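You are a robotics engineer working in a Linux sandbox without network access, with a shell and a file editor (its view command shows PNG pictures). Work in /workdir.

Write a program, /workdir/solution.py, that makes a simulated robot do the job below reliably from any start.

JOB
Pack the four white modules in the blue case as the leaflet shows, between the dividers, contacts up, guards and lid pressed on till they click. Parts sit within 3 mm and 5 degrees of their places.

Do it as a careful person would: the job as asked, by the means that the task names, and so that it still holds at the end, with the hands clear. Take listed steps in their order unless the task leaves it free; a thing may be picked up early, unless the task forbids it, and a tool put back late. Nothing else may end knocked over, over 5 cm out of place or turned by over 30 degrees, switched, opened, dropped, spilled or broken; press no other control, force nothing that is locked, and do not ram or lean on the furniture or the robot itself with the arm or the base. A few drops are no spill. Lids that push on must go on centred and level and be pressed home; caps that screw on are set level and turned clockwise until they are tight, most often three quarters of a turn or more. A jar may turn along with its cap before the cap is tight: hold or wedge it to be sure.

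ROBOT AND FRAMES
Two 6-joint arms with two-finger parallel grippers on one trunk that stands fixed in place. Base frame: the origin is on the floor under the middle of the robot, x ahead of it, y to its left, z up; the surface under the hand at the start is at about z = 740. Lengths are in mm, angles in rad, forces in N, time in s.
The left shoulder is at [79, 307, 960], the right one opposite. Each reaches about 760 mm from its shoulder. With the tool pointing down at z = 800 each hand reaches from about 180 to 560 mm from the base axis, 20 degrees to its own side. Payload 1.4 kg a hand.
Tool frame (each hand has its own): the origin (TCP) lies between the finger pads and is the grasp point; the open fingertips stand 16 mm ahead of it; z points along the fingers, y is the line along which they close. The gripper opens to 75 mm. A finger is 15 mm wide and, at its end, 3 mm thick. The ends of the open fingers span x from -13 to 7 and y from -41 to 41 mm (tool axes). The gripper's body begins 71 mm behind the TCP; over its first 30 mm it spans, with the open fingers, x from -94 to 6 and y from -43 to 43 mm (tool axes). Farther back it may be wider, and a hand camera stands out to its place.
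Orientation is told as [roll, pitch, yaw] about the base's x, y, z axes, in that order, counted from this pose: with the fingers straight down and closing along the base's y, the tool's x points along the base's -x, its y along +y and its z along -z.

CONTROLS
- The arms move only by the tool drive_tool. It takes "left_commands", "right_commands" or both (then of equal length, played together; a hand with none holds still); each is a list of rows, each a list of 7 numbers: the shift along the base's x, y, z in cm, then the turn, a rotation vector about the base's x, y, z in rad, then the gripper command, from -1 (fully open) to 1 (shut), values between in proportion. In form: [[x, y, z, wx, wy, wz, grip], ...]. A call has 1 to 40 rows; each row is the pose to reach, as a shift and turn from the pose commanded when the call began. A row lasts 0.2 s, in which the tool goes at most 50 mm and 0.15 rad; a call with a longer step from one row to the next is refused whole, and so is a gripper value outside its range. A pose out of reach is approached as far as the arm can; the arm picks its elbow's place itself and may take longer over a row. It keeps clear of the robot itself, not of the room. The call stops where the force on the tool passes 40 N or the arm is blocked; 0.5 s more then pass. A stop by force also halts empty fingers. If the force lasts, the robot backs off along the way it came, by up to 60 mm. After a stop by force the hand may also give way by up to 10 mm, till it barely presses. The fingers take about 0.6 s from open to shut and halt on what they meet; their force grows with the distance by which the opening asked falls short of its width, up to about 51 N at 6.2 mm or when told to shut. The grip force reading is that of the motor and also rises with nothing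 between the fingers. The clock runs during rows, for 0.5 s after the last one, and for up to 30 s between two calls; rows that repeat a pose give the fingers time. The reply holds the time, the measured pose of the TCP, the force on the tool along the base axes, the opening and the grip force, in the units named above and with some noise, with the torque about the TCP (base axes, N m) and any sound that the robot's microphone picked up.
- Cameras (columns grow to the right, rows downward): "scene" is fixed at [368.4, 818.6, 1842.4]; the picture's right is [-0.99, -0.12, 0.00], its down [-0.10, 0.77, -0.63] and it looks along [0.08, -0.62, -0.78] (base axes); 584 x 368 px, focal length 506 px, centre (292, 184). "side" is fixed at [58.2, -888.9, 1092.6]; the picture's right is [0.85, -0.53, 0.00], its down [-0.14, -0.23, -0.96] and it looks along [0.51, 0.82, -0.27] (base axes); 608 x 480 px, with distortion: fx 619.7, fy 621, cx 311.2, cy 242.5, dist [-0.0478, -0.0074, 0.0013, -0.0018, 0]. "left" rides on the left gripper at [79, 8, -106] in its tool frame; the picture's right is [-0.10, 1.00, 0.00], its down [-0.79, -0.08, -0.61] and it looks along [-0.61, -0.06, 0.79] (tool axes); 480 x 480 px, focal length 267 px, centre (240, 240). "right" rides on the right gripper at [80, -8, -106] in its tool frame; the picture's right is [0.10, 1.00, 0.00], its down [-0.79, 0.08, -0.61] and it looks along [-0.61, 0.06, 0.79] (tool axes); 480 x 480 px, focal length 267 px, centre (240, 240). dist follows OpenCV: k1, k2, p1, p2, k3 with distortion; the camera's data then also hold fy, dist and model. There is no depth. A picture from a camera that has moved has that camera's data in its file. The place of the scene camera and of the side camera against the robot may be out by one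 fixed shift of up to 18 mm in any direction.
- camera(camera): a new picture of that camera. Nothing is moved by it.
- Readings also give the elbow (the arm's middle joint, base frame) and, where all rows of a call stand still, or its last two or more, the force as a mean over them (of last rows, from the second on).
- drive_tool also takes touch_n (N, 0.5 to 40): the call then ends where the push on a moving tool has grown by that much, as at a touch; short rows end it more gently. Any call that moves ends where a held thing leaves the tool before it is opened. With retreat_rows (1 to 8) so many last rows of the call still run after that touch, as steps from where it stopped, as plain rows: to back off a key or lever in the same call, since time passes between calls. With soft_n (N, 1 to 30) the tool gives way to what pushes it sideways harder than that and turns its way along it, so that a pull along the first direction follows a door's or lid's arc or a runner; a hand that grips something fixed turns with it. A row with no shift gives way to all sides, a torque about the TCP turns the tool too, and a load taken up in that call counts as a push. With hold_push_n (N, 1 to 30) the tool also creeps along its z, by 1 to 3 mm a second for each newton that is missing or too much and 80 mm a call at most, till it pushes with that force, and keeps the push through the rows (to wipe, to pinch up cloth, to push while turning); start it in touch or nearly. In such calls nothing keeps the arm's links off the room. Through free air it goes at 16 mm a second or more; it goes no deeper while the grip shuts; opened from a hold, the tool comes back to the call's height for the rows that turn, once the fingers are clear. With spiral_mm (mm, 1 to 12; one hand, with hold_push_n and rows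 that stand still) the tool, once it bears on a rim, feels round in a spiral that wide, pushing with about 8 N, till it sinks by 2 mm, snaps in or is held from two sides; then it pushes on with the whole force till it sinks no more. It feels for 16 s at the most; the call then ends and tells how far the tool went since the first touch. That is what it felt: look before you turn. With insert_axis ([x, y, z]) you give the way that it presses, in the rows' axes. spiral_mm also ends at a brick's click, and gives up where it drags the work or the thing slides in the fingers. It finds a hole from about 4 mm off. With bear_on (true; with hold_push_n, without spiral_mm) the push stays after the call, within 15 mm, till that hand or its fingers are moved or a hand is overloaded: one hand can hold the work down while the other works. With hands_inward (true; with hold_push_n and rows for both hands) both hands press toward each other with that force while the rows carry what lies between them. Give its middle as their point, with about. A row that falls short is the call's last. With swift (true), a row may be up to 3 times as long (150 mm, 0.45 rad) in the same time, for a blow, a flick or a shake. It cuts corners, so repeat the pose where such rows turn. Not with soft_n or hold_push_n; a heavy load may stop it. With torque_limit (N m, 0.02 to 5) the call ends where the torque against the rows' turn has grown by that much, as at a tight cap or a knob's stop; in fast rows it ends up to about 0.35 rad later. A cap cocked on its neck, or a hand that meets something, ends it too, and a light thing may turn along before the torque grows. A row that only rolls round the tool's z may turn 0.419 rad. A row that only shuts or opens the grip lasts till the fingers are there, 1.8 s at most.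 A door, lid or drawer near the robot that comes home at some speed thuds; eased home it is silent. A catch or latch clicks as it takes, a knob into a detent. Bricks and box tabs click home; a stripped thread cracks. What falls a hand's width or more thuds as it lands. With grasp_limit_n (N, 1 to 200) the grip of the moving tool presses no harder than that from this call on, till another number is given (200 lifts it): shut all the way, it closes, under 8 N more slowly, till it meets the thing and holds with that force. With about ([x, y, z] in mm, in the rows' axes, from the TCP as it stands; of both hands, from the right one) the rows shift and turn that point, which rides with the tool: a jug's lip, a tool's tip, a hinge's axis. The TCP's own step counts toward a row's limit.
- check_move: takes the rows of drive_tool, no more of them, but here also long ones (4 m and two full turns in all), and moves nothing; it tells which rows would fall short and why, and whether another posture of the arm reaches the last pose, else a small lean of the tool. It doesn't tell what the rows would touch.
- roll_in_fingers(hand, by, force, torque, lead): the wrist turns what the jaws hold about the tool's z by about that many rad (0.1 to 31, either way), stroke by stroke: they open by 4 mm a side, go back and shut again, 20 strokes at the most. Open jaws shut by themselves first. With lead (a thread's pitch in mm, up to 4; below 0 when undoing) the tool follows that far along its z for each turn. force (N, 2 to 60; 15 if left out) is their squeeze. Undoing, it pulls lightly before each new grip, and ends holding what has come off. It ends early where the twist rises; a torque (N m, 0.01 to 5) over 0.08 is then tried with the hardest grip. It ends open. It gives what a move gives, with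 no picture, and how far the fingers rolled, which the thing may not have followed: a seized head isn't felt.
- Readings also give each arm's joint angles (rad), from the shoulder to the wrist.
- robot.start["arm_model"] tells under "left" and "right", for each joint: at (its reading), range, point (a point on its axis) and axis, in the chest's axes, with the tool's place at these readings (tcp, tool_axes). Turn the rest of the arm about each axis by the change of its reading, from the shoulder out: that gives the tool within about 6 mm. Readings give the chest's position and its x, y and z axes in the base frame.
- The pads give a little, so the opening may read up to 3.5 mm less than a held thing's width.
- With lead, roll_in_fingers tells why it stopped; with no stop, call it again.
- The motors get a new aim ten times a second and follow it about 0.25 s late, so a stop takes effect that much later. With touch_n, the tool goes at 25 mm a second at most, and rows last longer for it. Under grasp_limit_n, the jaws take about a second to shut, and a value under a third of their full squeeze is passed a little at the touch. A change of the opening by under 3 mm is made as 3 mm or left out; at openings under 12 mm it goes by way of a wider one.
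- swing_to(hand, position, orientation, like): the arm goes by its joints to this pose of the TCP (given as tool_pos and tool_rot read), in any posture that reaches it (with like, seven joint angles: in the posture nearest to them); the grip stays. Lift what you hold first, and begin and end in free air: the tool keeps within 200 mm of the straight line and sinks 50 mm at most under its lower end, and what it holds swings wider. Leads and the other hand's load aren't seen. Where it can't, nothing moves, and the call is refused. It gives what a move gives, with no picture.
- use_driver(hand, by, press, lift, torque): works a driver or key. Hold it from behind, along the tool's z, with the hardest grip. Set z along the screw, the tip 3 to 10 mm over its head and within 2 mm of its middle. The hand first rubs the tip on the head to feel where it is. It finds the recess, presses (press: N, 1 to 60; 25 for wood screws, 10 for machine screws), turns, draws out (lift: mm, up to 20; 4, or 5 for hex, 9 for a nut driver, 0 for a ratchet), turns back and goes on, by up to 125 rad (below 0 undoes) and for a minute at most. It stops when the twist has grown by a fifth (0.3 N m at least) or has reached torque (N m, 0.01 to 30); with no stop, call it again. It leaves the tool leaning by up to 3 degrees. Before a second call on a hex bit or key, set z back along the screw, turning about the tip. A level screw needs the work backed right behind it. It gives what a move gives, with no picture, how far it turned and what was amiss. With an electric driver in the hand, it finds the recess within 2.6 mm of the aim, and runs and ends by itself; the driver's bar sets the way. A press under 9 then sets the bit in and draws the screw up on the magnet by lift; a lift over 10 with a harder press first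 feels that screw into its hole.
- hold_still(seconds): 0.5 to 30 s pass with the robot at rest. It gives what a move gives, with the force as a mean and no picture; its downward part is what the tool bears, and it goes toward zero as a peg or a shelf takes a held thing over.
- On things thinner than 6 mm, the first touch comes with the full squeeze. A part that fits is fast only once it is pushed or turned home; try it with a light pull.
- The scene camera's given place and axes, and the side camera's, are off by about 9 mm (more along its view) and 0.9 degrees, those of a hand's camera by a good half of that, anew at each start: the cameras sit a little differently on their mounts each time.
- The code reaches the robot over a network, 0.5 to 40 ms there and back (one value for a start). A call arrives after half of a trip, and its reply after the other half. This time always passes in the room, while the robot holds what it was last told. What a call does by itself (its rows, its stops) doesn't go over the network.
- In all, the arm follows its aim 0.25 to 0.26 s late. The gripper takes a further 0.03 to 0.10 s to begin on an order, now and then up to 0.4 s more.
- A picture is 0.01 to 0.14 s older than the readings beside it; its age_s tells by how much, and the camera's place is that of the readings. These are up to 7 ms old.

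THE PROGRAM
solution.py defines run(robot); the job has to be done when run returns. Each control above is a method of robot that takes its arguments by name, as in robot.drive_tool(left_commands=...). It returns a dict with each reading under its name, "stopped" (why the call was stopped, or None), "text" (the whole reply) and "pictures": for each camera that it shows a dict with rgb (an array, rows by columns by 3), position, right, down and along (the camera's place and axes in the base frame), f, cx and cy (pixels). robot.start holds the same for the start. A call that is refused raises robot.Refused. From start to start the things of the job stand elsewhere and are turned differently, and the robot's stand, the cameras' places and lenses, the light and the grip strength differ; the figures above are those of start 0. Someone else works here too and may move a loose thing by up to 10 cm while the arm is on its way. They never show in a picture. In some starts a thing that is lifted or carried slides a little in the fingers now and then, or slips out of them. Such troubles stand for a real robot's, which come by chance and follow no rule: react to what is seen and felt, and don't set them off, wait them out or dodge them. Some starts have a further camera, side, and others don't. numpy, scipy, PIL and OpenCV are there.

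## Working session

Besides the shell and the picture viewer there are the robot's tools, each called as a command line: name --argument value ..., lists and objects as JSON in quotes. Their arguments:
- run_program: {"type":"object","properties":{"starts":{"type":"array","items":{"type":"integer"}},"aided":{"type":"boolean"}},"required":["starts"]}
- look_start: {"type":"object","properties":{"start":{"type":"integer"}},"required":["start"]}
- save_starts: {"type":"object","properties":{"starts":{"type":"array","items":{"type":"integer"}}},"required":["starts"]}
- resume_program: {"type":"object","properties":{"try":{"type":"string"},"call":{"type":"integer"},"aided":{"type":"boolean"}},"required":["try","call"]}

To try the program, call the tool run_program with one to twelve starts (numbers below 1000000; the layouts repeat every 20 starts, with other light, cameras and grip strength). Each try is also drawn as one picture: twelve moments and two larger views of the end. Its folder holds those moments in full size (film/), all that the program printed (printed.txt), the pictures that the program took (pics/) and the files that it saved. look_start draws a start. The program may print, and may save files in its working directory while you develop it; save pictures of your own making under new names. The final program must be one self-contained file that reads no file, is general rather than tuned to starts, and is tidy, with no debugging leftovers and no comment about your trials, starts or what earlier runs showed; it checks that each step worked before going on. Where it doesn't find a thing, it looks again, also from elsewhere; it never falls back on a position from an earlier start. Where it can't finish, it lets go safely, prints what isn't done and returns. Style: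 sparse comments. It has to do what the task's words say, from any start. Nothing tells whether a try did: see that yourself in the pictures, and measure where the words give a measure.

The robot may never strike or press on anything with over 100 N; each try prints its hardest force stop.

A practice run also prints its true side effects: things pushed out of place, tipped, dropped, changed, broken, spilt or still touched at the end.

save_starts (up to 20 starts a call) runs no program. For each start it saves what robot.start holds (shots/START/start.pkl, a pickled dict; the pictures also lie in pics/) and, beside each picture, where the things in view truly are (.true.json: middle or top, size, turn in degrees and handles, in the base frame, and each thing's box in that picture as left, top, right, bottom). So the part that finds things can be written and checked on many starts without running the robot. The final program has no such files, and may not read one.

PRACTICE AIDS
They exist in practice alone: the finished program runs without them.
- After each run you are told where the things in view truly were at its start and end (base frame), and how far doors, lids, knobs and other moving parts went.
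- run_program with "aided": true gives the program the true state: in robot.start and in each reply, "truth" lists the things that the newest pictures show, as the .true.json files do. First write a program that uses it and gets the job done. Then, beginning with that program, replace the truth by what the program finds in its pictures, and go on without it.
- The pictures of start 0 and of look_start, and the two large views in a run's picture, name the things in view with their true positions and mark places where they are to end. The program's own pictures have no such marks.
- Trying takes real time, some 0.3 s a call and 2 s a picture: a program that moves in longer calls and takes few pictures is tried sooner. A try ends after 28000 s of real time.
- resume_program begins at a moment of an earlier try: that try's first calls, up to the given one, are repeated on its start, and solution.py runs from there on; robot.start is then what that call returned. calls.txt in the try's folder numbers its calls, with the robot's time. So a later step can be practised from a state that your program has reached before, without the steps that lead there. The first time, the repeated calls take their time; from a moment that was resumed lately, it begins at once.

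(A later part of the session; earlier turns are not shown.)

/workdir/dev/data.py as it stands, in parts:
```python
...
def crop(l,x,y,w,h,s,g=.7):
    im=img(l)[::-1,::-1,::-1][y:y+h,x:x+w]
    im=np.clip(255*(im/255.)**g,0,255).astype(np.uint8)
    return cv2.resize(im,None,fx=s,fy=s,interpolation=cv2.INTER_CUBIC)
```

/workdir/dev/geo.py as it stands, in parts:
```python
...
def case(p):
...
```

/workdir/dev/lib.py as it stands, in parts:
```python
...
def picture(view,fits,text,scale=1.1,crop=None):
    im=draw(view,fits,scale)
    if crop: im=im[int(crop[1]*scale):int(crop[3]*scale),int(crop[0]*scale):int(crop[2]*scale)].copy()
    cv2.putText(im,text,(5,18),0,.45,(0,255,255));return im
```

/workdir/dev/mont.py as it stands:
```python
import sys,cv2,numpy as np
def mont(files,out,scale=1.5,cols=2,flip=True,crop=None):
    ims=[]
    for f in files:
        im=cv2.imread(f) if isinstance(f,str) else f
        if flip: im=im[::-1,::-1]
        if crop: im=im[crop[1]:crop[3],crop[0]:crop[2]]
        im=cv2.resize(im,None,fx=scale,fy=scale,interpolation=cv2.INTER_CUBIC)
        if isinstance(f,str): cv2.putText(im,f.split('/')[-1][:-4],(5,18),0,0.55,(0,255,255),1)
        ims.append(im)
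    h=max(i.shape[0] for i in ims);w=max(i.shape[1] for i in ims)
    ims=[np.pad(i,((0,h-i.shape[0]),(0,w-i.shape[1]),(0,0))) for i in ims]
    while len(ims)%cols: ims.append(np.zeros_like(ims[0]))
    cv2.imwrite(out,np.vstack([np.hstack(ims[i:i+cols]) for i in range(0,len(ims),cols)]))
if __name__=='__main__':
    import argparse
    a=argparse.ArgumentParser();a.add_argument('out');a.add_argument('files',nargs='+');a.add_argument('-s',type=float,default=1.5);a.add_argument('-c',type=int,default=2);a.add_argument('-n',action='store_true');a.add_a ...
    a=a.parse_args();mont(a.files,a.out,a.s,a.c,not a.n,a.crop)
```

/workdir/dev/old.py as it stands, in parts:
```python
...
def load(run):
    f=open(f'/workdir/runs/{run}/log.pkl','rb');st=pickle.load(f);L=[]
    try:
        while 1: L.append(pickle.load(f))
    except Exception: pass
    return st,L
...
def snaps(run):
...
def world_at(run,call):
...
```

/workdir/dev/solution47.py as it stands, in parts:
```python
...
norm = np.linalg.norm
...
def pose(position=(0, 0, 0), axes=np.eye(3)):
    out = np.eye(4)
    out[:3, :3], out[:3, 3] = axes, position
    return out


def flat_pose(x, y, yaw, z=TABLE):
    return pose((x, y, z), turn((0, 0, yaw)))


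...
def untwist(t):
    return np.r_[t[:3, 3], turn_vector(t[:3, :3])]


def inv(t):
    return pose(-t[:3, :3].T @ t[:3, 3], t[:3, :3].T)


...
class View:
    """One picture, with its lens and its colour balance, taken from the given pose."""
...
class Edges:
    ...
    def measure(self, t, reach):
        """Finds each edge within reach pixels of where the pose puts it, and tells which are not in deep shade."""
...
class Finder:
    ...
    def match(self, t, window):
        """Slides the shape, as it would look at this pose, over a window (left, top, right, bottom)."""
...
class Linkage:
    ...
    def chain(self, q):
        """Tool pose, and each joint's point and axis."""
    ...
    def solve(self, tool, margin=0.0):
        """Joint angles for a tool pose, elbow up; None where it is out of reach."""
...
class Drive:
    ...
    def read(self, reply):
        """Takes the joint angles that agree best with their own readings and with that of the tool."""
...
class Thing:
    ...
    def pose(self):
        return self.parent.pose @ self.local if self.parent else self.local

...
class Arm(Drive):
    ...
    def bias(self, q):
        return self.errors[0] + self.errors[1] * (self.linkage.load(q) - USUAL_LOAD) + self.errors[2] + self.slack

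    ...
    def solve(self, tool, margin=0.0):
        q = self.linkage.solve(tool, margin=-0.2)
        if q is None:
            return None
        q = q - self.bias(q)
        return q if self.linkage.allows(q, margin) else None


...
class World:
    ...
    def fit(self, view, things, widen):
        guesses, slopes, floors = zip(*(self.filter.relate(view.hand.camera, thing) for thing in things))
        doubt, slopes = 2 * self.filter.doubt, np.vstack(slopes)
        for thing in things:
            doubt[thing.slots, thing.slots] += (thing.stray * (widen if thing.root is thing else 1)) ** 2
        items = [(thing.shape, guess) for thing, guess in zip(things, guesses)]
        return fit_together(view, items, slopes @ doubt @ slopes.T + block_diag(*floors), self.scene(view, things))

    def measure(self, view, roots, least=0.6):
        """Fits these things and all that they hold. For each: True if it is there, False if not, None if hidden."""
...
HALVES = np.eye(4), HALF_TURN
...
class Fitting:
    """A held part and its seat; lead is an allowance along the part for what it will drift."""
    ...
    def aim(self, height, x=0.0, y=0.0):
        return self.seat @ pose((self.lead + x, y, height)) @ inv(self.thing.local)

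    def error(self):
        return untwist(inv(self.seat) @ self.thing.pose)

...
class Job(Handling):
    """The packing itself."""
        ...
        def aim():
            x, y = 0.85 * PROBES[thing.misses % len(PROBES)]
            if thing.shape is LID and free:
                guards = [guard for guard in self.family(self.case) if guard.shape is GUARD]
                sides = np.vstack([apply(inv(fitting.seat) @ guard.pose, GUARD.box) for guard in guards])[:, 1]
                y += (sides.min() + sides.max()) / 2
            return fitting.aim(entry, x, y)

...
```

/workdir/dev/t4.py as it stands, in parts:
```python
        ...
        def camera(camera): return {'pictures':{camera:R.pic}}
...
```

View /workdir/runs/048_start269/film.png

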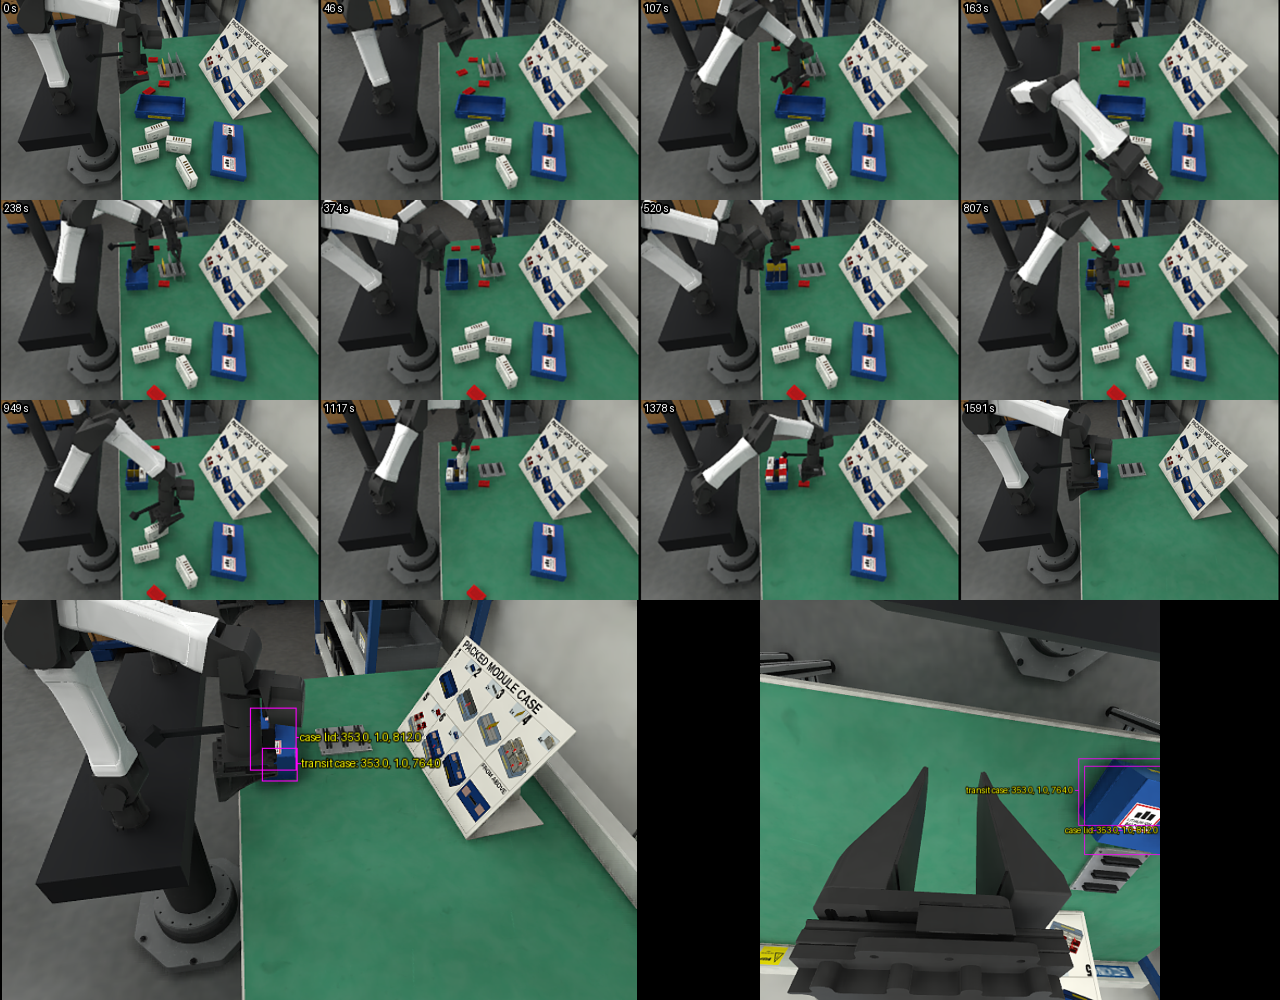

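```bash
cd /workdir && cat > /tmp/t2.py <<'EOF'
exec(open('/workdir/dev/lib.py').read());exec(open('/workdir/dev/old.py').read())
def note(*a): pass
np.set_printoptions(precision=3)
J,v=world_at('048_start269',158)
h=J.left
print(h.q,'\n',h.linkage.limits.T)
st,L=load('048_start269')
print(st['arm_model']['left']['range'])
for i in range(150,184):
    n,k,e=L[i]
    if n!='camera': print(i+1,np.array(e['left_joint angles']))
EOF
python3 /tmp/t2.py; cat src/e_filter.py; python3 - <<'EOF'
import json
print(json.load(open('/workdir/runs/047_start269/pics/188_left.json')))
EOF
```

```text
[ 0.885  0.958  0.929  1.381  1.66  -0.778] 
 [[-2.513 -1.466  0.5   -1.466  0.105 -1.989]
 [ 2.949  1.989  2.984  1.466  3.037  1.989]]
[[-2.58309, 3.01942], [-1.53589, 2.05949], [0.0, 0.0], [0.03491, 3.05433], [-1.53589, 1.53589], [0.03491, 3.10669], [-2.05949, 2.05949]]
151 [0.38  1.145 0.    0.789 0.918 1.428 1.939]
152 [0.382 1.138 0.    0.773 0.89  1.414 1.939]
153 [0.382 1.138 0.    0.773 0.894 1.414 1.939]
154 [ 0.764  0.949  0.     0.737  1.41   1.602 -0.115]
155 [ 0.883  0.956  0.     0.929  1.382  1.66  -0.778]
156 [ 0.885  0.958  0.     0.929  1.381  1.66  -0.778]
159 [ 0.883  0.955  0.     0.969  1.326  1.679 -0.784]
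162 [ 0.881  0.956  0.     0.967  1.328  1.684 -0.784]
163 [ 0.883  0.956  0.     0.967  1.328  1.684 -0.784]
164 [ 0.883  0.956  0.     0.967  1.33   1.684 -0.784]
165 [ 0.883  0.963  0.     0.967  1.326  1.684 -0.784]
166 [ 0.883  0.97   0.     0.967  1.328  1.684 -0.784]
167 [ 0.881  0.97   0.     0.969  1.326  1.684 -0.784]
168 [ 0.881  0.97   0.     0.972  1.326  1.684 -0.784]
169 [ 0.881  0.979  0.     0.97   1.323  1.686 -0.784]
170 [ 0.881  0.986  0.     0.979  1.312  1.684 -0.784]
173 [ 0.881  0.997  0.     1.045  1.232  1.686 -0.782]
174 [ 0.883  1.009  0.     1.08   1.178  1.688 -0.782]
175 [ 0.883  1.009  0.     1.082  1.176  1.688 -0.782]
176 [ 0.883  1.009  0.     1.082  1.175  1.688 -0.782]
177 [ 0.885  1.009  0.     1.084  1.173  1.686 -0.782]
178 [ 0.885  1.009  0.     1.084  1.175  1.684 -0.782]
179 [ 0.887  1.011  0.     1.084  1.173  1.682 -0.78 ]
180 [ 0.885  1.007  0.     1.082  1.176  1.688 -0.782]
181 [ 0.885  1.007  0.     1.084  1.166  1.689 -0.782]
182 [ 0.883  0.977  0.     1.033  1.257  1.689 -0.782]
STATES = 150
LYING = np.array([40, 40, 0.3, 0.002, 0.002, 0.5])
SHIFTED = np.array([3, 3, 0.1, 0.001, 0.001, 0.03])
SLID = np.array([1.5, 0.5, 1.5, 0.008, 0.03, 0.008])
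SEATED = np.array([0.8, 0.5, 1.0, 0.012, 0.012, 0.01])


class Filter:
    """Kalman filter over the errors of the arms, of their cameras and of all that they see."""

    def __init__(self):
        self.doubt, self.members, self.used = np.zeros((STATES, STATES)), [], 0

    def enrol(self, member, count):
        self.members.append(member)
        self.used += count
        return np.arange(self.used - count, self.used)

    def loosen(self, slots, spread, keep=1.0):
        self.doubt[slots] *= keep
        self.doubt[:, slots] *= keep
        self.doubt[slots, slots] += np.square(spread)

    def relate(self, camera, thing):
        """Pose of a thing in the camera's frame, its slopes and the least error of a fit."""
        (eye, eye_slopes), (t, slopes) = camera.locate(), thing.locate()
        seen = inv(eye) @ t
        return seen, adjoint(inv(t)) @ (slopes - eye_slopes), self.floor(seen, thing)

    @staticmethod
    def floor(seen, thing):
        """What a fit gets wrong however many edges it has: mostly its depth and its tilt against the line of sight."""
        if not isinstance(thing, Thing):
            return np.zeros((6, 6))
        sight = inv(seen)[:3, 3] - thing.shape.centre
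        distance, size = norm(sight), thing.shape.radius
        along = np.outer(sight, sight) / distance ** 2
        blur = 0.1 + distance / 1500
        floor = np.zeros((6, 6))
        floor[:3, :3] = blur ** 2 * (np.eye(3) + (2 * distance / size) ** 2 * along)
        floor[3:, 3:] = (blur / size) ** 2 * (np.eye(3) + 8 * (np.eye(3) - along))
        shift = adjoint(pose(thing.shape.centre))
        return shift @ floor @ shift.T

    def weigh(self, camera, thing, fit):
        expected, slopes, floor = self.relate(camera, thing)
        doubt = slopes @ self.doubt @ slopes.T + floor
        evidence = fit.information @ untwist(inv(expected) @ fit.pose) + fit.pull
        return slopes, doubt, evidence, np.linalg.inv(np.eye(6) + fit.information @ doubt)

    def surprise(self, camera, thing, fit):
        _, doubt, evidence, damping = self.weigh(camera, thing, fit)
        return damping @ evidence @ doubt @ damping @ evidence

    def update(self, camera, thing, fit):
        slopes, _, evidence, damping = self.weigh(camera, thing, fit)
        gain = self.doubt @ slopes.T @ damping
        self.doubt -= gain @ fit.information @ slopes @ self.doubt
        self.doubt = (self.doubt + self.doubt.T) / 2
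        change = gain @ evidence
        for member in self.members:
            member.correct(change[member.slots])


class Thing:
    """Something with a pose on the bench, on another thing or in a hand."""

    def __init__(self, filter_, shape):
        self.filter, self.shape, self.slots = filter_, shape, filter_.enrol(self, 6)
        self.parent, self.local, self.known, self.sightings = None, np.eye(4), False, 0
        self.fit, self.plan, self.misses, self.failures = None, None, 0, []

    def put(self, parent, local, spread):
        self.parent, self.local, self.known = parent, local, True
        self.filter.loosen(self.slots, spread, keep=0)

    def loosen(self, spread):
        self.filter.loosen(self.slots, spread)

    def correct(self, change):
        self.local = self.local @ twist(change)

    def locate(self):
        t, slopes = self.parent.locate() if self.parent else (np.eye(4), np.zeros((6, STATES)))
        t = t @ self.local
        slopes[:, self.slots] = adjoint(t)
        return t, slopes

    @property
    def pose(self):
        return self.parent.pose @ self.local if self.parent else self.local

    @property
    def root(self):
        """The thing on the bench or in a hand that this one moves with."""
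        return self.parent.root if isinstance(self.parent, Thing) else self

    @property
    def stray(self):
        """How far it may have moved unseen."""
        return SHIFTED if self.parent is None else SLID if self.root is self else 0.3 * SEATED


class Arm(Drive):
    """A drive whose true pose is learnt from its camera: joint offsets, sag and a share that comes and goes."""

    def __init__(self, robot, side, filter_):
        super().__init__(robot, side)
        self.filter, self.slots, self.errors = filter_, filter_.enrol(self, 18), np.zeros((3, 6))
        filter_.loosen(self.slots, np.r_[np.full(6, 0.04), 0, np.full(4, 0.003), 0, np.full(6, 0.002)])
        self.seen_at = self.q
        picture = robot.start['pictures'][side]
        axes = Rotation.from_matrix(np.array([picture[way] for way in ('right', 'down', 'along')]).T).as_matrix()
        self.camera = Thing(filter_, None)
        self.camera.put(self, inv(self.pose) @ pose(picture['position'], axes), np.repeat([4.5, 0.008], 3))

    def correct(self, change):
        self.errors += change.reshape(3, 6)

    def bias(self, q):
        return self.errors[0] + self.errors[1] * (self.linkage.load(q) - USUAL_LOAD) + self.errors[2] + self.slack

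    def tool(self, q):
        return self.linkage.chain(q + self.bias(q))[0]

    @property
    def pose(self):
        return self.tool(self.q)

    def locate(self):
        t, points, axes = self.linkage.chain(self.q + self.bias(self.q))
        slopes, joints = np.zeros((6, STATES)), np.vstack([np.cross(points, axes).T, axes.T])
        slopes[:, self.slots] = np.hstack([joints, joints * (self.linkage.load(self.q) - USUAL_LOAD), joints])
        return t, slopes

    def age(self):
        """The passing share of the errors fades as the arm moves."""
        keep = np.exp(-np.abs(self.q - self.seen_at).sum() / 0.8)
        self.errors[2] *= keep
        self.filter.loosen(self.slots[12:], np.full(6, 0.002 * np.sqrt(1 - keep ** 2)), keep)
        self.seen_at = self.q

    def solve(self, tool, margin=0.0):
        q = self.linkage.solve(tool, margin=-0.2)
        if q is None:
            return None
        q = q - self.bias(q)
        return q if self.linkage.allows(q, margin) else None
{'position': [386.7, 62.7, 977.2], 'right': [0.9811, -0.1887, -0.0417], 'down': [-0.145, -0.8615, 0.4867], 'along': [-0.1277, -0.4715, -0.8725], 'f': 267.1, 'cx': 240.0, 'cy': 240.0, 'age_s': 0.039}
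```

```bash
cd /workdir && python3 - <<'EOF'
import glob,re,numpy as np,collections
D=collections.defaultdict(list)
for f in sorted(glob.glob('runs/0[34]*/notes.txt')):
    if f<'runs/030': continue
    cur=None
    for l in open(f):
        m=re.match(r'\d+ PACK (\w+)',l)
        if m: cur=m.group(1);first=True
        m=re.match(r'(\d+) hover \[(.*)\]',l)
        if m and cur:
            D[cur].append((np.array(m.group(2).split(),float),f.split('/')[1],m.group(1)))
for k,v in D.items():
    a=np.array([x[0] for x in v]);print(k,len(a),'pitch pct',np.percentile(abs(a[:,4]),[50,90,97,100]).round(),'roll',np.percentile(abs(a[:,3]),[50,90,97,100]).round())
    for x in sorted(v,key=lambda x:-abs(x[0][4]))[:4]: print('   ',x)
EOF
python3 - <<'EOF'
from PIL import Image
a=Image.open('/workdir/runs/047_start269/pics/189_right.png').convert('RGB').rotate(180).crop((100,230,400,480)).resize((900,750),Image.BICUBIC)
import glob
P=sorted(glob.glob('/workdir/runs/048_start269/pics/*right.png'))
print(P[10:20])
a.save('/workdir/view/a.png')
EOF
```

```text
long 148 pitch pct [ 9. 23. 33. 54.] roll [ 8. 16. 22. 29.]
    (array([-3.79,  1.5 , 57.65, -7.17, 54.02,  2.43]), '046_start259', '175')
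    (array([ 0.45,  1.23, 55.27, 16.3 , 49.31,  2.45]), '035_start200', '184')
    (array([ 0.  , 16.41, 62.05,  4.18, 37.81,  4.12]), '033_start200', '167')
    (array([-3.63,  2.53, 59.54, 11.99, 37.38,  5.3 ]), '033_start209', '154')
cross 74 pitch pct [ 6. 12. 15. 21.] roll [ 5.  9. 11. 15.]
    (array([  2.7 ,  -1.97,  59.52,  -9.46, -21.46,   1.33]), '033_start201', '266')
    (array([  2.87,   0.96,  66.92,  -1.54, -14.89,   6.15]), '036_start228', '260')
    (array([  1.32,  -4.09,  57.67,  -9.41, -14.78,   7.28]), '035_start200', '300')
    (array([  2.08,  -2.94,  56.75,  -8.13, -14.54,   6.02]), '032_start192', '283')
module 260 pitch pct [ 6. 16. 20. 63.] roll [ 8. 16. 22. 29.]
    (array([-8.630e+00,  6.560e+00,  6.136e+01,  2.028e+01,  6.336e+01,
       -6.000e-02]), '035_start220', '404')
    (array([-14.32,   2.79,  61.67,  21.91,  53.92, -16.24]), '048_start269', '661')
    (array([-10.27,   4.82,  63.18,  22.49,  36.84, -17.77]), '035_start212', '422')
    (array([-1.49,  2.3 , 59.94, 10.12, 31.97,  2.34]), '035_start217', '379')
guard 253 pitch pct [11. 25. 35. 93.] roll [ 5. 13. 17. 25.]
    (array([-416.93, -185.6 ,  144.48,  -25.44,   92.74, 1607.14]), '031_start161', '586')
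    (array([ -1.49,  -0.68,  32.17,   1.56, -84.74, -12.35]), '036_start229', '511')
    (array([-1.01,  2.37, 24.66, -4.6 , 81.75, -1.88]), '046_start264', '479')
    (array([  2.52,  -1.41,  28.18,  -7.61, -56.69,   6.01]), '033_start201', '463')
lid 67 pitch pct [ 5. 11. 18. 29.] roll [ 8. 17. 21. 22.]
    (array([  4.98,   0.61,  40.62,   8.05, -29.05,   5.27]), '032_start199', '689')
    (array([  6.71,   2.79,  43.63,  -0.42, -20.13,  15.85]), '035_start219', '740')
    (array([  7.6 ,   1.73,  45.59,  11.97, -18.38,   5.28]), '036_start227', '719')
    (array([  5.61,  -1.06,  53.84,  -9.11, -12.82,   8.06]), '033_start202', '674')
['/workdir/runs/048_start269/pics/082_right.png', '/workdir/runs/048_start269/pics/092_right.png', '/workdir/runs/048_start269/pics/1006_right.png', '/workdir/runs/048_start269/pics/1008_right.png', '/workdir/runs/048_start269/pics/1010_right.png', '/workdir/runs/048_start269/pics/1018_right.png', '/workdir/runs/048_start269/pics/1024_right.png', '/workdir/runs/048_start269/pics/1035_right.png', '/workdir/runs/048_start269/pics/1038_right.png', '/workdir/runs/048_start269/pics/1060_right.png']
```

View /workdir/view/a.png

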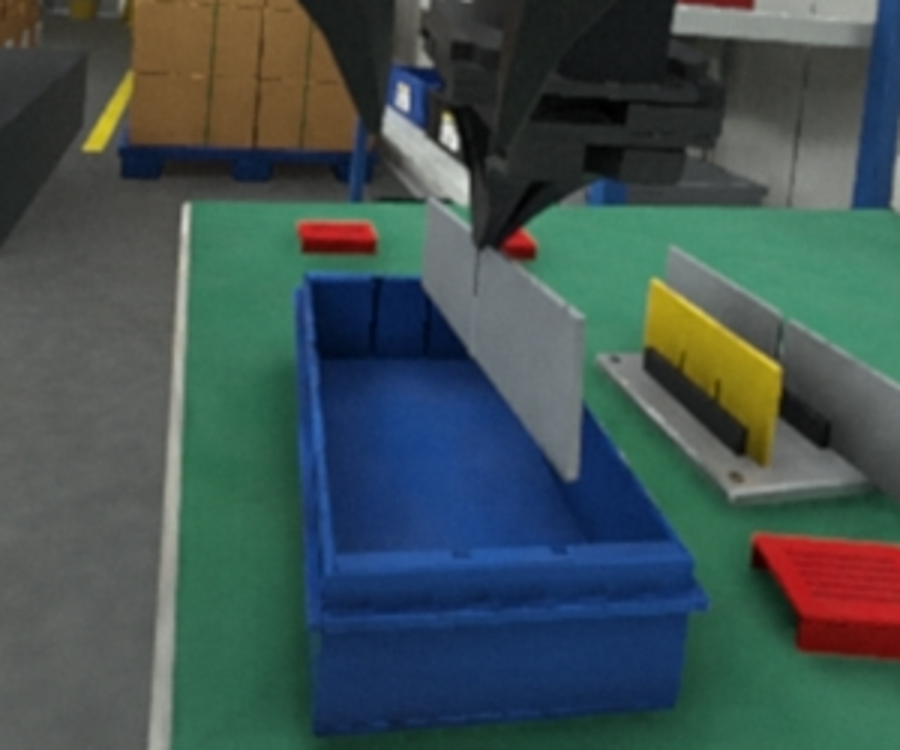

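```bash
cd /workdir && cat > /tmp/t3.py <<'EOF'
exec(open('/workdir/dev/lib.py').read());exec(open('/workdir/dev/old.py').read())
import json
def note(*a): pass
np.set_printoptions(precision=3)
st,L=load('048_start269')
class R: start=st
J=Job(R);h=J.left
for n in ('138','140','188','210'):
    p=json.load(open(f'/workdir/runs/047_start269/pics/{n}_left.json'))
    T=pose(p['position'],Rotation.from_matrix(np.array([p[w] for w in('right','down','along')]).T).as_matrix())@inv(h.camera.local)
    print(n,T[:3,3],T[:3,2],h.linkage.solve(T,-0.3))
J,v=world_at('048_start269',158);h=J.left
print('bias',h.bias(h.q),h.pose[:3,2],h.linkage.chain(h.q)[0][:3,2])
EOF
python3 /tmp/t3.py
```

```text
138 [585.753  32.167 845.266] [ 0.25  -0.135 -0.959] [0.393 1.087 0.774 0.994 1.542 1.935]
140 [584.799  32.506 817.31 ] [ 0.232 -0.13  -0.964] [0.393 1.127 0.803 0.945 1.54  1.94 ]
188 [370.435   3.43  860.319] [-0.011  0.156 -0.988] [ 0.871  0.959  0.932  1.377  1.663 -0.787]
210 [330.414 203.451 818.161] [-0.263  0.093 -0.96 ] [ 0.343  0.658  1.704  1.061  1.57  -0.001]
bias [ 0.047 -0.009  0.009 -0.03   0.003  0.014] [ 0.018  0.132 -0.991] [-0.01   0.153 -0.988]
```

```bash
cd /workdir && cat > /tmp/t4.py <<'EOF'
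exec(open('/workdir/dev/lib.py').read());exec(open('/workdir/dev/old.py').read())
import json
from PIL import Image
def note(*a): pass
np.set_printoptions(precision=3)
st,L=load('048_start269')
class R: start=st
N=Job(R)
J,v=world_at('048_start269',157)
J,v=world_at('048_start269',[c for c in snaps('048_start269') if c>150][0])
print(v.call,J.left.held.shape.name)
views=[]
for n,h,h0 in (('189_right',J.right,N.right),('188_left',J.left,N.left)):
    p=json.load(open(f'/workdir/runs/047_start269/pics/{n}.json'))
    T=pose(p['position'],Rotation.from_matrix(np.array([p[w] for w in('right','down','along')]).T).as_matrix())@inv(h0.camera.local)
    q=h.linkage.solve(T,-0.3);print(n,q,h.q);h.q=q
    p['rgb']=np.array(Image.open(f'/workdir/runs/047_start269/pics/{n}.png').convert('RGB'))
    views.append((p,h))
J.case.local=pose((2,1,0))@J.case.local@flat_pose(0,0,0.017,0)
t=J.left.held
ims=[]
F=Fitting(J.left,J.case,min([pose((0,y,4.5))@H for y in(14.4,-14.4) for H in HALVES],key=lambda l:norm(untwist(inv(J.case.pose@l)@t.pose)*(1,1,0,0,0,100))))
print(F.error(),J.left.solve(F.aim(43),-.3))
for p,h in views:
    view=View(p,h.camera.pose);view.hand=h
    V=J.measure(view,[J.case,t]);print([(k.shape.name,x,k.fit.hits,k.fit.expected) for k,x in V.items()])
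    print(F.error(),J.left.solve(F.aim(43),-.3),J.left.solve(F.aim(0),-.3))
    ims.append(picture(view,[k.fit for k in V],'',1.5))
cv2.imwrite('/workdir/view/a.png',np.hstack(ims))
EOF
python3 /tmp/t4.py
```

```text
157 long divider
189_right [ 0.17  -0.514  2.488  0.566  0.837 -0.834] [ 0.162 -0.531  2.504  0.562  0.834 -0.834]
188_left [ 0.871  0.959  0.932  1.377  1.663 -0.787] [ 0.885  0.958  0.929  1.381  1.66  -0.778]
[ 0.969 -2.575 63.203 -0.     0.004 -0.009] [ 0.876  0.975  0.985  1.313  1.664 -0.772]
[('case', True, np.int64(175), np.int64(188)), ('long divider', True, np.int64(119), np.int64(123))]
[-5.74   3.184 57.034  0.02   0.109  0.012] [ 0.899  1.073  0.808  1.455  1.751 -0.759] [ 0.899  1.113  0.905  1.32   1.751 -0.759]
[('case', True, np.int64(151), np.int64(153)), ('long divider', True, np.int64(83), np.int64(84))]
[-5.3    2.661 56.677  0.013  0.11   0.012] [ 0.898  1.082  0.79   1.469  1.747 -0.76 ] [ 0.898  1.121  0.888  1.333  1.747 -0.76 ]
```

View /workdir/view/a.png

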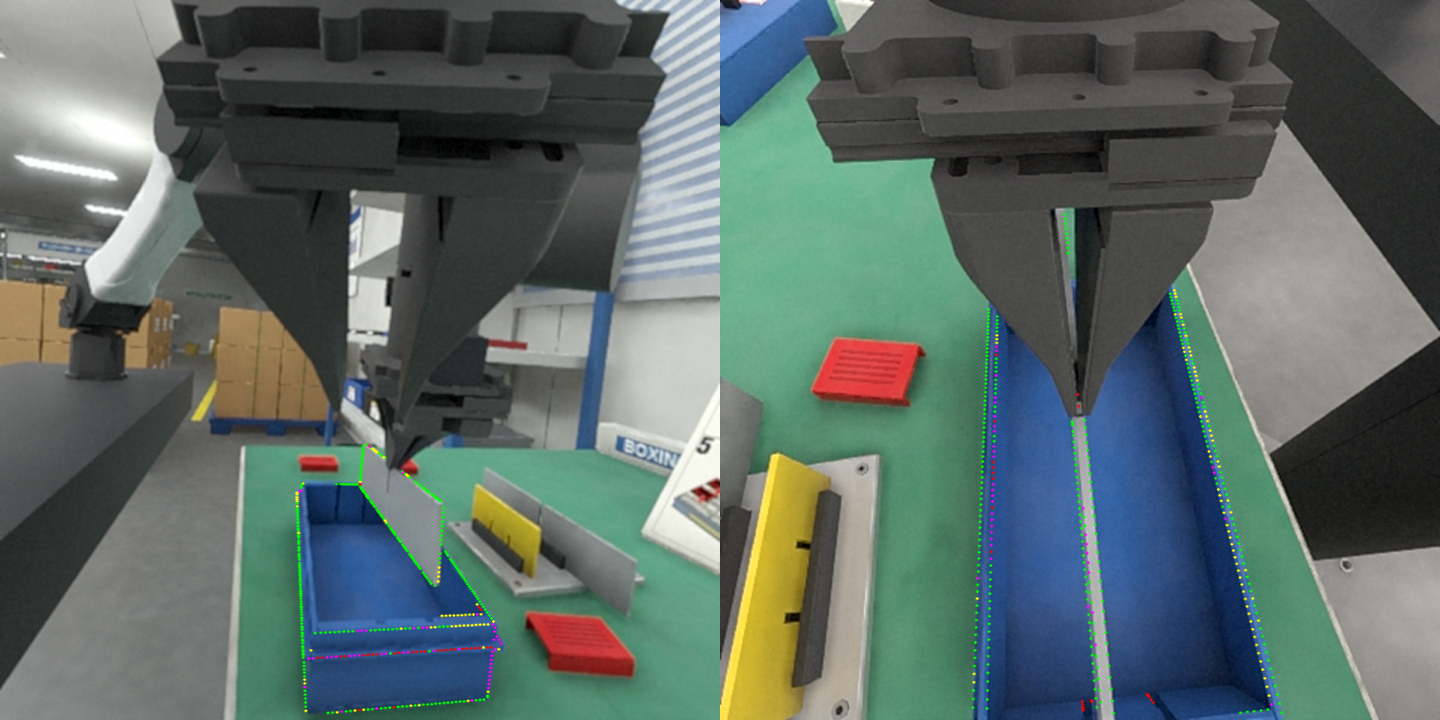

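```bash
cd /workdir && for f in runs/0[2-4]*/printed.txt; do r=$(echo $f|cut -d/ -f2); l=$(grep -v "^k \|^The case is packed" $f | tail -1 | cut -c1-150); [ -n "$l" ] && echo $r $l; done | awk '$1>"025"' ; echo; ls -d runs/0[2-4]* | awk -F/ '$2>"025"' | wc -l; grep -h "DROPPED" runs/0[2-4]*/notes.txt | awk '{print $3}' | sort | uniq -c; grep "DROPPED long\|DROPPED cross\|DROPPED lid" runs/*/notes.txt; grep -c "did not come" runs/0[3-4]*/notes.txt | grep -v ":0"
```

```text
029_start156 Stopped: a long divider cannot be found. Not packed: 2 x long divider, 1 x cross divider, 4 x module, 4 x guard, 1 x lid
031_start161 Stopped: the left arm cannot reach its aim. Not packed: 1 x guard, 1 x lid
031_start163 Stopped: a long divider cannot be found. Not packed: 2 x long divider, 1 x cross divider, 4 x module, 4 x guard, 1 x lid
031_start167 Stopped: the lid does not go in. Not packed: 1 x lid
031_start168 Stopped: there is no way to bring the case within reach. Not packed: 1 x lid
031_start176 Stopped: the right camera does not show its fingers. Not packed: 2 x long divider, 1 x cross divider, 4 x module, 4 x guard, 1 x lid
032_start190 Stopped: the case is not where it was. Not packed: 2 x long divider, 1 x cross divider, 4 x module, 4 x guard, 1 x lid
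033_start200 Stopped: there is no way to bring the case within reach. Not packed: 1 x lid
034_start200 done
035_start214 Stopped: the case is not where it was. Not packed: 4 x guard, 1 x lid
035_start230 Stopped: a case cannot be found. Not packed: 1 x module, 4 x guard, 1 x lid
036_start214 Stopped: the long divider did not come with the fingers. Not packed: 2 x long divider, 1 x cross divider, 4 x module, 4 x guard, 1 x lid
037_start185 ok True 90
037_start192 ok True 88
037_start200 ok True 77
037_start205 ok True 73
037_start214 ok True 58
037_start216 ok True 83
037_start218 ok True 90
037_start220 ok True 61
037_start225 ok True 85
037_start228 ok True 90
038_start237 Stopped: a module cannot be found. Not packed: 1 x module, 4 x guard, 1 x lid
039_start233 FAILED the right arm did not get to its aim
039_start237 FAILED the right arm did not get to its aim
039_start240 FAILED a module cannot be stood up
040_start233 2 calls 106 [ 430. -326. 740.]
040_start235 FAILED the right arm did not get to its aim
040_start237 FAILED a module cannot be found
040_start238 2 calls 8 [ 360. -399. 740.]
040_start243 FAILED a fallen module cannot be stood up
041_start233 FAILED the right arm did not get to its aim
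041_start237 2 calls 81 [ 323. -454. 740.]
041_start238 2 calls 59 [ 439. -408. 740.]
041_start240 2 calls 81 [ 441. -389. 740.]
041_start243 2 calls 86 [ 351. -292. 740.]
042_start233 Stopped: a case cannot be found. Not packed: 2 x long divider, 1 x cross divider, 4 x module, 4 x guard, 1 x lid
043_start233 Stopped: a module cannot be found. Not packed: 4 x module, 4 x guard, 1 x lid
043_start235 Stopped: the right arm did not get to its aim. Not packed: 2 x module, 4 x guard, 1 x lid
043_start241 Stopped: a guard cannot be found. Not packed: 4 x guard, 1 x lid
043_start242 Stopped: a guard cannot be found. Not packed: 2 x guard, 1 x lid
045_start259 Stopped: there is no way to bring the lid within reach. Not packed: 1 x lid
046_start251 Stopped: the right arm did not get to its aim. Not packed: 2 x long divider, 1 x cross divider, 4 x module, 4 x guard, 1 x lid
047_start269 Stopped: the left arm cannot reach its aim. Not packed: 2 x long divider, 1 x cross divider, 4 x module, 4 x guard, 1 x lid
047_start276 Stopped: the long divider did not come with the fingers. Not packed: 1 x long divider, 1 x cross divider, 4 x module, 4 x guard, 1 x lid

183
      5 guard
      1 lid
     10 long
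     16 module
runs/019_start58/notes.txt:148 DROPPED long divider [708.58 152.57 849.37]
runs/020_start58/notes.txt:159 DROPPED long divider [601.4  168.7  765.12]
runs/021_start58/notes.txt:66 DROPPED long divider [657.22 167.54 773.3 ]
runs/022_start61/notes.txt:81 DROPPED long divider [673.44 187.   917.59]
runs/022_start62/notes.txt:43 DROPPED long divider [619.24 226.62 907.67]
runs/022_start65/notes.txt:69 DROPPED long divider [656.69 126.67 880.71]
runs/022_start76/notes.txt:81 DROPPED long divider [660.79 167.03 864.3 ]
runs/022_start78/notes.txt:83 DROPPED long divider [659.88 173.02 850.85]
runs/022_start79/notes.txt:65 DROPPED long divider [708.04 164.94 812.01]
runs/029_start156/notes.txt:101 DROPPED long divider [684.32 152.63 789.49]
runs/031_start163/notes.txt:157 DROPPED long divider [360.01  -3.82 767.09]
runs/035_start219/notes.txt:720 DROPPED lid [ 494.   -451.76  810.71]
runs/030_start156/notes.txt:1
runs/032_start185/notes.txt:1
runs/036_start214/notes.txt:10
```

```bash
cd /workdir && grep -B3 -A2 "left the tool" runs/0[2-4]*/notes.txt | grep -A3 -B1 " tug " | cut -c1-170 | head -60; grep "STOPPED\|DROPPED\|MISHAP\|PACK" runs/048_start276/notes.txt | cut -c1-150
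```

```text
89 PACK long divider left [643.44 165.7  748.24] [-0.21  0.59 -3.05]
177 PACK long divider left [596.62 164.7  748.18] [-0.   -0.33  3.12]
264 PACK cross divider left [551.06 165.5  748.73] [-0.   -0.05  3.14]
327 PACK module right [ 408.47 -496.63  739.98] [0. 0. 0.]
370 PACK module right [ 441.19 -409.11  739.92] [0. 0. 0.]
405 PACK module right [ 413.31 -305.6   740.17] [ 0.   -0.28  0.  ]
450 PACK module right [ 528.93 -265.1   739.91] [ 0.   -0.14  0.  ]
495 PACK guard left [349.4  198.9  740.04] [ 0.   -0.42  0.  ]
533 PACK guard left [377.78 324.65 739.97] [ 0.   -0.14  0.  ]
574 PACK guard left [496.84 345.47 739.93] [0. 0. 0.]
612 PACK guard left [463.07 181.67 739.33] [0. 0. 0.]
666 PACK lid right [ 499.66 -399.82  739.95] [0. 0. 0.]
```

```bash
cd /workdir && cat > solution.py <<'EOF'
def run(robot):
    s = robot.start
    for k in ('stopped', 'left_tool_pos', 'left_tool_rot', 'left_force', 'left_gripper_width', 'left_finger_force', 'left_joint angles'):
        print(k, s.get(k))
    print(s.get('text', '')[:300])
    robot.camera(camera='left')
    robot.camera(camera='right')
EOF
```

```text
(no output)
```

resume_program --try "047_start276" --call 202

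```text
start 276: the program ran to its end; ended at 319 s after 2 calls; force stops 0; side effects: wp long0 is still touched; picture: runs/049_start276/film.png
truly, at the start (base frame, mm): transit case middle [532.0, -99.0, 764.0], turned -90.0 degrees; long divider middle [595.0, 180.0, 771.0], turned -90.0 degrees; long divider middle [640.0, 180.0, 771.0], turned -90.0 degrees; cross divider middle [550.0, 180.0, 771.0], turned -90.0 degrees; white module middle [543.0, -248.0, 772.0], turned 3.0 degrees; white module middle [429.0, -293.0, 772.0], turned -8.0 degrees; white module middle [460.0, -396.0, 772.0], turned -6.0 degrees; white module middle [429.0, -485.0, 772.0], turned 124.0 degrees; contact guard middle [387.0, -2.0, 746.0], turned -29.0 degrees; contact guard middle [356.0, 134.0, 746.0], turned -38.0 degrees; contact guard middle [347.0, 209.0, 746.0], turned -2.0 degrees; contact guard middle [461.0, 195.0, 746.0], turned 35.0 degrees; case lid middle [700.0, -373.0, 773.0], turned -94.0 degrees
truly, at the end (base frame, mm): transit case middle [398.0, -3.0, 764.0], turned -89.0 degrees; long divider middle [594.0, 180.0, 772.0], turned -90.0 degrees; long divider middle [384.0, -3.0, 767.0], turned 91.0 degrees; cross divider middle [550.0, 180.0, 771.0], turned -90.0 degrees; white module middle [543.0, -248.0, 772.0], turned 3.0 degrees; white module middle [429.0, -293.0, 772.0], turned -8.0 degrees; white module middle [460.0, -396.0, 772.0], turned -6.0 degrees; white module middle [429.0, -485.0, 772.0], turned 124.0 degrees; contact guard middle [490.0, 381.0, 746.0], turned 10.0 degrees; contact guard middle [367.0, 335.0, 746.0], turned 22.0 degrees; contact guard middle [347.0, 209.0, 746.0], turned -2.0 degrees; contact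 guard middle [461.0, 195.0, 746.0], turned 35.0 degrees; case lid middle [700.0, -373.0, 773.0], turned -94.0 degrees; leaflet middle [819.0, 34.0, 873.0], turned -90.0 degrees
stopped None
left_tool_pos [593.2, 178.8, 802.2]
left_tool_rot [-0.189, -0.176, 1.62]
left_force [-1.4, -0.4, -1.2]
left_gripper_width 3.1
left_finger_force 14.6
left_joint angles [0.213, 1.084, 0.0, 0.885, 1.033, 1.787, 1.801]
time_s: 319.0
left_tool_pos: [593.2, 178.8, 802.2]
left_tool_rot: [-0.189, -0.176, 1.62]
left_force: [-1.4, -0.4, -1.2]
left_moment: [-0.01, 0.04, -0.04]
left_gripper_width: 3.1
left_finger_force: 14.6
left_joint angles: [0.213, 1.084, 0.0, 0.885, 1.033, 1.787, 1.801]
left_elbow: [308.2, 246.9, 1084
```

resume_program --try "047_start276" --call 204

```text
start 276: the program ran to its end; ended at 322 s after 2 calls; force stops 0; side effects: wp long0 is still touched; picture: runs/050_start276/film.png
truly, at the start (base frame, mm): transit case middle [532.0, -99.0, 764.0], turned -90.0 degrees; long divider middle [595.0, 180.0, 771.0], turned -90.0 degrees; long divider middle [640.0, 180.0, 771.0], turned -90.0 degrees; cross divider middle [550.0, 180.0, 771.0], turned -90.0 degrees; white module middle [543.0, -248.0, 772.0], turned 3.0 degrees; white module middle [429.0, -293.0, 772.0], turned -8.0 degrees; white module middle [460.0, -396.0, 772.0], turned -6.0 degrees; white module middle [429.0, -485.0, 772.0], turned 124.0 degrees; contact guard middle [387.0, -2.0, 746.0], turned -29.0 degrees; contact guard middle [356.0, 134.0, 746.0], turned -38.0 degrees; contact guard middle [347.0, 209.0, 746.0], turned -2.0 degrees; contact guard middle [461.0, 195.0, 746.0], turned 35.0 degrees; case lid middle [700.0, -373.0, 773.0], turned -94.0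 degrees
truly, at the end (base frame, mm): transit case middle [398.0, -3.0, 764.0], turned -89.0 degrees; long divider middle [594.0, 180.0, 775.0], turned -90.0 degrees; long divider middle [384.0, -3.0, 767.0], turned 91.0 degrees; cross divider middle [550.0, 180.0, 771.0], turned -90.0 degrees; white module middle [543.0, -248.0, 772.0], turned 3.0 degrees; white module middle [429.0, -293.0, 772.0], turned -8.0 degrees; white module middle [460.0, -396.0, 772.0], turned -6.0 degrees; white module middle [429.0, -485.0, 772.0], turned 124.0 degrees; contact guard middle [490.0, 381.0, 746.0], turned 10.0 degrees; contact guard middle [367.0, 335.0, 746.0], turned 22.0 degrees; contact guard middle [347.0, 209.0, 746.0], turned -2.0 degrees; contact guard middle [461.0, 195.0, 746.0], turned 35.0 degrees; case lid middle [700.0, -373.0, 773.0], turned -94.0 degrees; leaflet middle [819.0, 34.0, 873.0], turned -90.0 degrees
stopped None
left_tool_pos [593.5, 178.8, 804.9]
left_tool_rot [-0.187, -0.175, 1.62]
left_force [-5.3, 0.3, -1.0]
left_gripper_width 3.0
left_finger_force 14.4
left_joint angles [0.211, 1.086, 0.0, 0.869, 1.047, 1.785, 1.799]
time_s: 321.9
left_tool_pos: [593.5, 178.8, 804.9]
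left_tool_rot: [-0.187, -0.175, 1.62]
left_force: [-5.3, 0.3, -1.0]
left_moment: [0.0, 0.01, 0.01]
left_gripper_width: 3.0
left_finger_force: 14.4
left_joint angles: [0.211, 1.086, 0.0, 0.869, 1.047, 1.785, 1.799]
left_elbow: [308.2, 246.9, 1083.1]
```

resume_program --try "047_start276" --call 205

```text
start 276: the program ran to its end; ended at 324 s after 2 calls; force stops 0; side effects: none; picture: runs/051_start276/film.png
truly, at the start (base frame, mm): transit case middle [532.0, -99.0, 764.0], turned -90.0 degrees; long divider middle [595.0, 180.0, 771.0], turned -90.0 degrees; long divider middle [640.0, 180.0, 771.0], turned -90.0 degrees; cross divider middle [550.0, 180.0, 771.0], turned -90.0 degrees; white module middle [543.0, -248.0, 772.0], turned 3.0 degrees; white module middle [429.0, -293.0, 772.0], turned -8.0 degrees; white module middle [460.0, -396.0, 772.0], turned -6.0 degrees; white module middle [429.0, -485.0, 772.0], turned 124.0 degrees; contact guard middle [387.0, -2.0, 746.0], turned -29.0 degrees; contact guard middle [356.0, 134.0, 746.0], turned -38.0 degrees; contact guard middle [347.0, 209.0, 746.0], turned -2.0 degrees; contact guard middle [461.0, 195.0, 746.0], turned 35.0 degrees; case lid middle [700.0, -373.0, 773.0], turned -94.0 degrees
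truly, at the end (base frame, mm): transit case middle [398.0, -3.0, 764.0], turned -89.0 degrees; long divider middle [608.0, 180.0, 779.0], turned -91.0 degrees; long divider middle [384.0, -3.0, 767.0], turned 91.0 degrees; cross divider middle [550.0, 180.0, 771.0], turned -90.0 degrees; white module middle [543.0, -248.0, 772.0], turned 3.0 degrees; white module middle [429.0, -293.0, 772.0], turned -8.0 degrees; white module middle [460.0, -396.0, 772.0], turned -6.0 degrees; white module middle [429.0, -485.0, 772.0], turned 124.0 degrees; contact guard middle [490.0, 381.0, 746.0], turned 10.0 degrees; contact guard middle [367.0, 335.0, 746.0], turned 22.0 degrees; contact guard middle [347.0, 209.0, 746.0], turned -2.0 degrees; contact guard middle [461.0, 195.0, 746.0], turned 35.0 degrees; case lid middle [700.0, -373.0, 773.0], turned -94.0 degrees; leaflet middle [819.0, 34.0, 873.0], turned -90.0 degrees
stopped stopped in row 4 (left hand): the held thing left the tool; the commanded pose is now the measured one
left_tool_pos [609.5, 175.6, 816.0]
left_tool_rot [-0.248, -0.157, 1.634]
left_force [0.2, -0.4, 0.6]
left_gripper_width 0.1
left_finger_force 0.0
left_joint angles [0.211, 1.086, 0.0, 0.84, 1.016, 1.784, 1.803]
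time_s: 323.8
left_tool_pos: [609.5, 175.6, 816.0]
left_tool_rot: [-0.248, -0.157, 1.634]
left_force: [0.2, -0.4, 0.6]
left_moment: [-0.01, -0.02, 0.0]
left_gripper_width: 0.1
left_finger_force: 0.0
left_joint angles: [0.211, 1.086, 0.0, 0.84, 1.016, 1.784, 1.803]
left_elbow: [308.2, 246.9, 1083.1]
```

resume_program --try "047_start276" --call 211

```text
start 276: the program ran to its end; ended at 330 s after 2 calls; force stops 0; side effects: none; picture: runs/052_start276/film.png
truly, at the start (base frame, mm): transit case middle [532.0, -99.0, 764.0], turned -90.0 degrees; long divider middle [595.0, 180.0, 771.0], turned -90.0 degrees; long divider middle [640.0, 180.0, 771.0], turned -90.0 degrees; cross divider middle [550.0, 180.0, 771.0], turned -90.0 degrees; white module middle [543.0, -248.0, 772.0], turned 3.0 degrees; white module middle [429.0, -293.0, 772.0], turned -8.0 degrees; white module middle [460.0, -396.0, 772.0], turned -6.0 degrees; white module middle [429.0, -485.0, 772.0], turned 124.0 degrees; contact guard middle [387.0, -2.0, 746.0], turned -29.0 degrees; contact guard middle [356.0, 134.0, 746.0], turned -38.0 degrees; contact guard middle [347.0, 209.0, 746.0], turned -2.0 degrees; contact guard middle [461.0, 195.0, 746.0], turned 35.0 degrees; case lid middle [700.0, -373.0, 773.0], turned -94.0 degrees
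truly, at the end (base frame, mm): transit case middle [398.0, -3.0, 764.0], turned -89.0 degrees; long divider middle [616.0, 180.0, 763.0], turned -90.0 degrees; long divider middle [384.0, -3.0, 767.0], turned 91.0 degrees; cross divider middle [550.0, 180.0, 771.0], turned -90.0 degrees; white module middle [543.0, -248.0, 772.0], turned 3.0 degrees; white module middle [429.0, -293.0, 772.0], turned -8.0 degrees; white module middle [460.0, -396.0, 772.0], turned -6.0 degrees; white module middle [429.0, -485.0, 772.0], turned 124.0 degrees; contact guard middle [490.0, 381.0, 746.0], turned 10.0 degrees; contact guard middle [367.0, 335.0, 746.0], turned 22.0 degrees; contact guard middle [347.0, 209.0, 746.0], turned -2.0 degrees; contact guard middle [461.0, 195.0, 746.0], turned 35.0 degrees; case lid middle [700.0, -373.0, 773.0], turned -94.0 degrees; leaflet middle [819.0, 34.0, 873.0], turned -90.0 degrees
stopped None
left_tool_pos [619.2, 172.4, 827.2]
left_tool_rot [-0.292, -0.143, 1.639]
left_force [2.2, -0.8, 0.4]
left_gripper_width 0.1
left_finger_force 0.0
left_joint angles [0.213, 1.077, 0.0, 0.822, 0.997, 1.784, 1.803]
time_s: 329.8
left_tool_pos: [619.2, 172.4, 827.2]
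left_tool_rot: [-0.292, -0.143, 1.639]
left_force: [2.2, -0.8, 0.4]
left_moment: [0.01, -0.01, 0.0]
left_gripper_width: 0.1
left_finger_force: 0.0
left_joint angles: [0.213, 1.077, 0.0, 0.822, 0.997, 1.784, 1.803]
left_elbow: [307.2, 246.9, 1085.1]
```

resume_program --try "047_start276" --call 214

```text
start 276: the program ran to its end; ended at 334 s after 2 calls; force stops 0; side effects: none; picture: runs/053_start276/film.png
truly, at the start (base frame, mm): transit case middle [532.0, -99.0, 764.0], turned -90.0 degrees; long divider middle [595.0, 180.0, 771.0], turned -90.0 degrees; long divider middle [640.0, 180.0, 771.0], turned -90.0 degrees; cross divider middle [550.0, 180.0, 771.0], turned -90.0 degrees; white module middle [543.0, -248.0, 772.0], turned 3.0 degrees; white module middle [429.0, -293.0, 772.0], turned -8.0 degrees; white module middle [460.0, -396.0, 772.0], turned -6.0 degrees; white module middle [429.0, -485.0, 772.0], turned 124.0 degrees; contact guard middle [387.0, -2.0, 746.0], turned -29.0 degrees; contact guard middle [356.0, 134.0, 746.0], turned -38.0 degrees; contact guard middle [347.0, 209.0, 746.0], turned -2.0 degrees; contact guard middle [461.0, 195.0, 746.0], turned 35.0 degrees; case lid middle [700.0, -373.0, 773.0], turned -94.0 degrees
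truly, at the end (base frame, mm): transit case middle [398.0, -3.0, 764.0], turned -89.0 degrees; long divider middle [616.0, 180.0, 763.0], turned -90.0 degrees; long divider middle [384.0, -3.0, 767.0], turned 91.0 degrees; cross divider middle [550.0, 180.0, 771.0], turned -90.0 degrees; white module middle [543.0, -248.0, 772.0], turned 3.0 degrees; white module middle [429.0, -293.0, 772.0], turned -8.0 degrees; white module middle [460.0, -396.0, 772.0], turned -6.0 degrees; white module middle [429.0, -485.0, 772.0], turned 124.0 degrees; contact guard middle [490.0, 381.0, 746.0], turned 10.0 degrees; contact guard middle [367.0, 335.0, 746.0], turned 22.0 degrees; contact guard middle [347.0, 209.0, 746.0], turned -2.0 degrees; contact guard middle [461.0, 195.0, 746.0], turned 35.0 degrees; case lid middle [700.0, -373.0, 773.0], turned -94.0 degrees; leaflet middle [819.0, 34.0, 873.0], turned -90.0 degrees
stopped None
left_tool_pos [616.9, 172.4, 848.7]
left_tool_rot [-0.272, -0.15, 1.634]
left_force [-4.5, 0.9, -0.6]
left_gripper_width 19.2
left_finger_force 0.0
left_joint angles [0.213, 1.089, 0.0, 0.709, 1.119, 1.784, 1.803]
time_s: 333.9
left_tool_pos: [616.9, 172.4, 848.7]
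left_tool_rot: [-0.272, -0.15, 1.634]
left_force: [-4.5, 0.9, -0.6]
left_moment: [-0.02, -0.07, 0.0]
left_gripper_width: 19.2
left_finger_force: 0.0
left_joint angles: [0.213, 1.089, 0.0, 0.709, 1.119, 1.784, 1.803]
left_elbow: [308.2, 245.9, 1082.1
```

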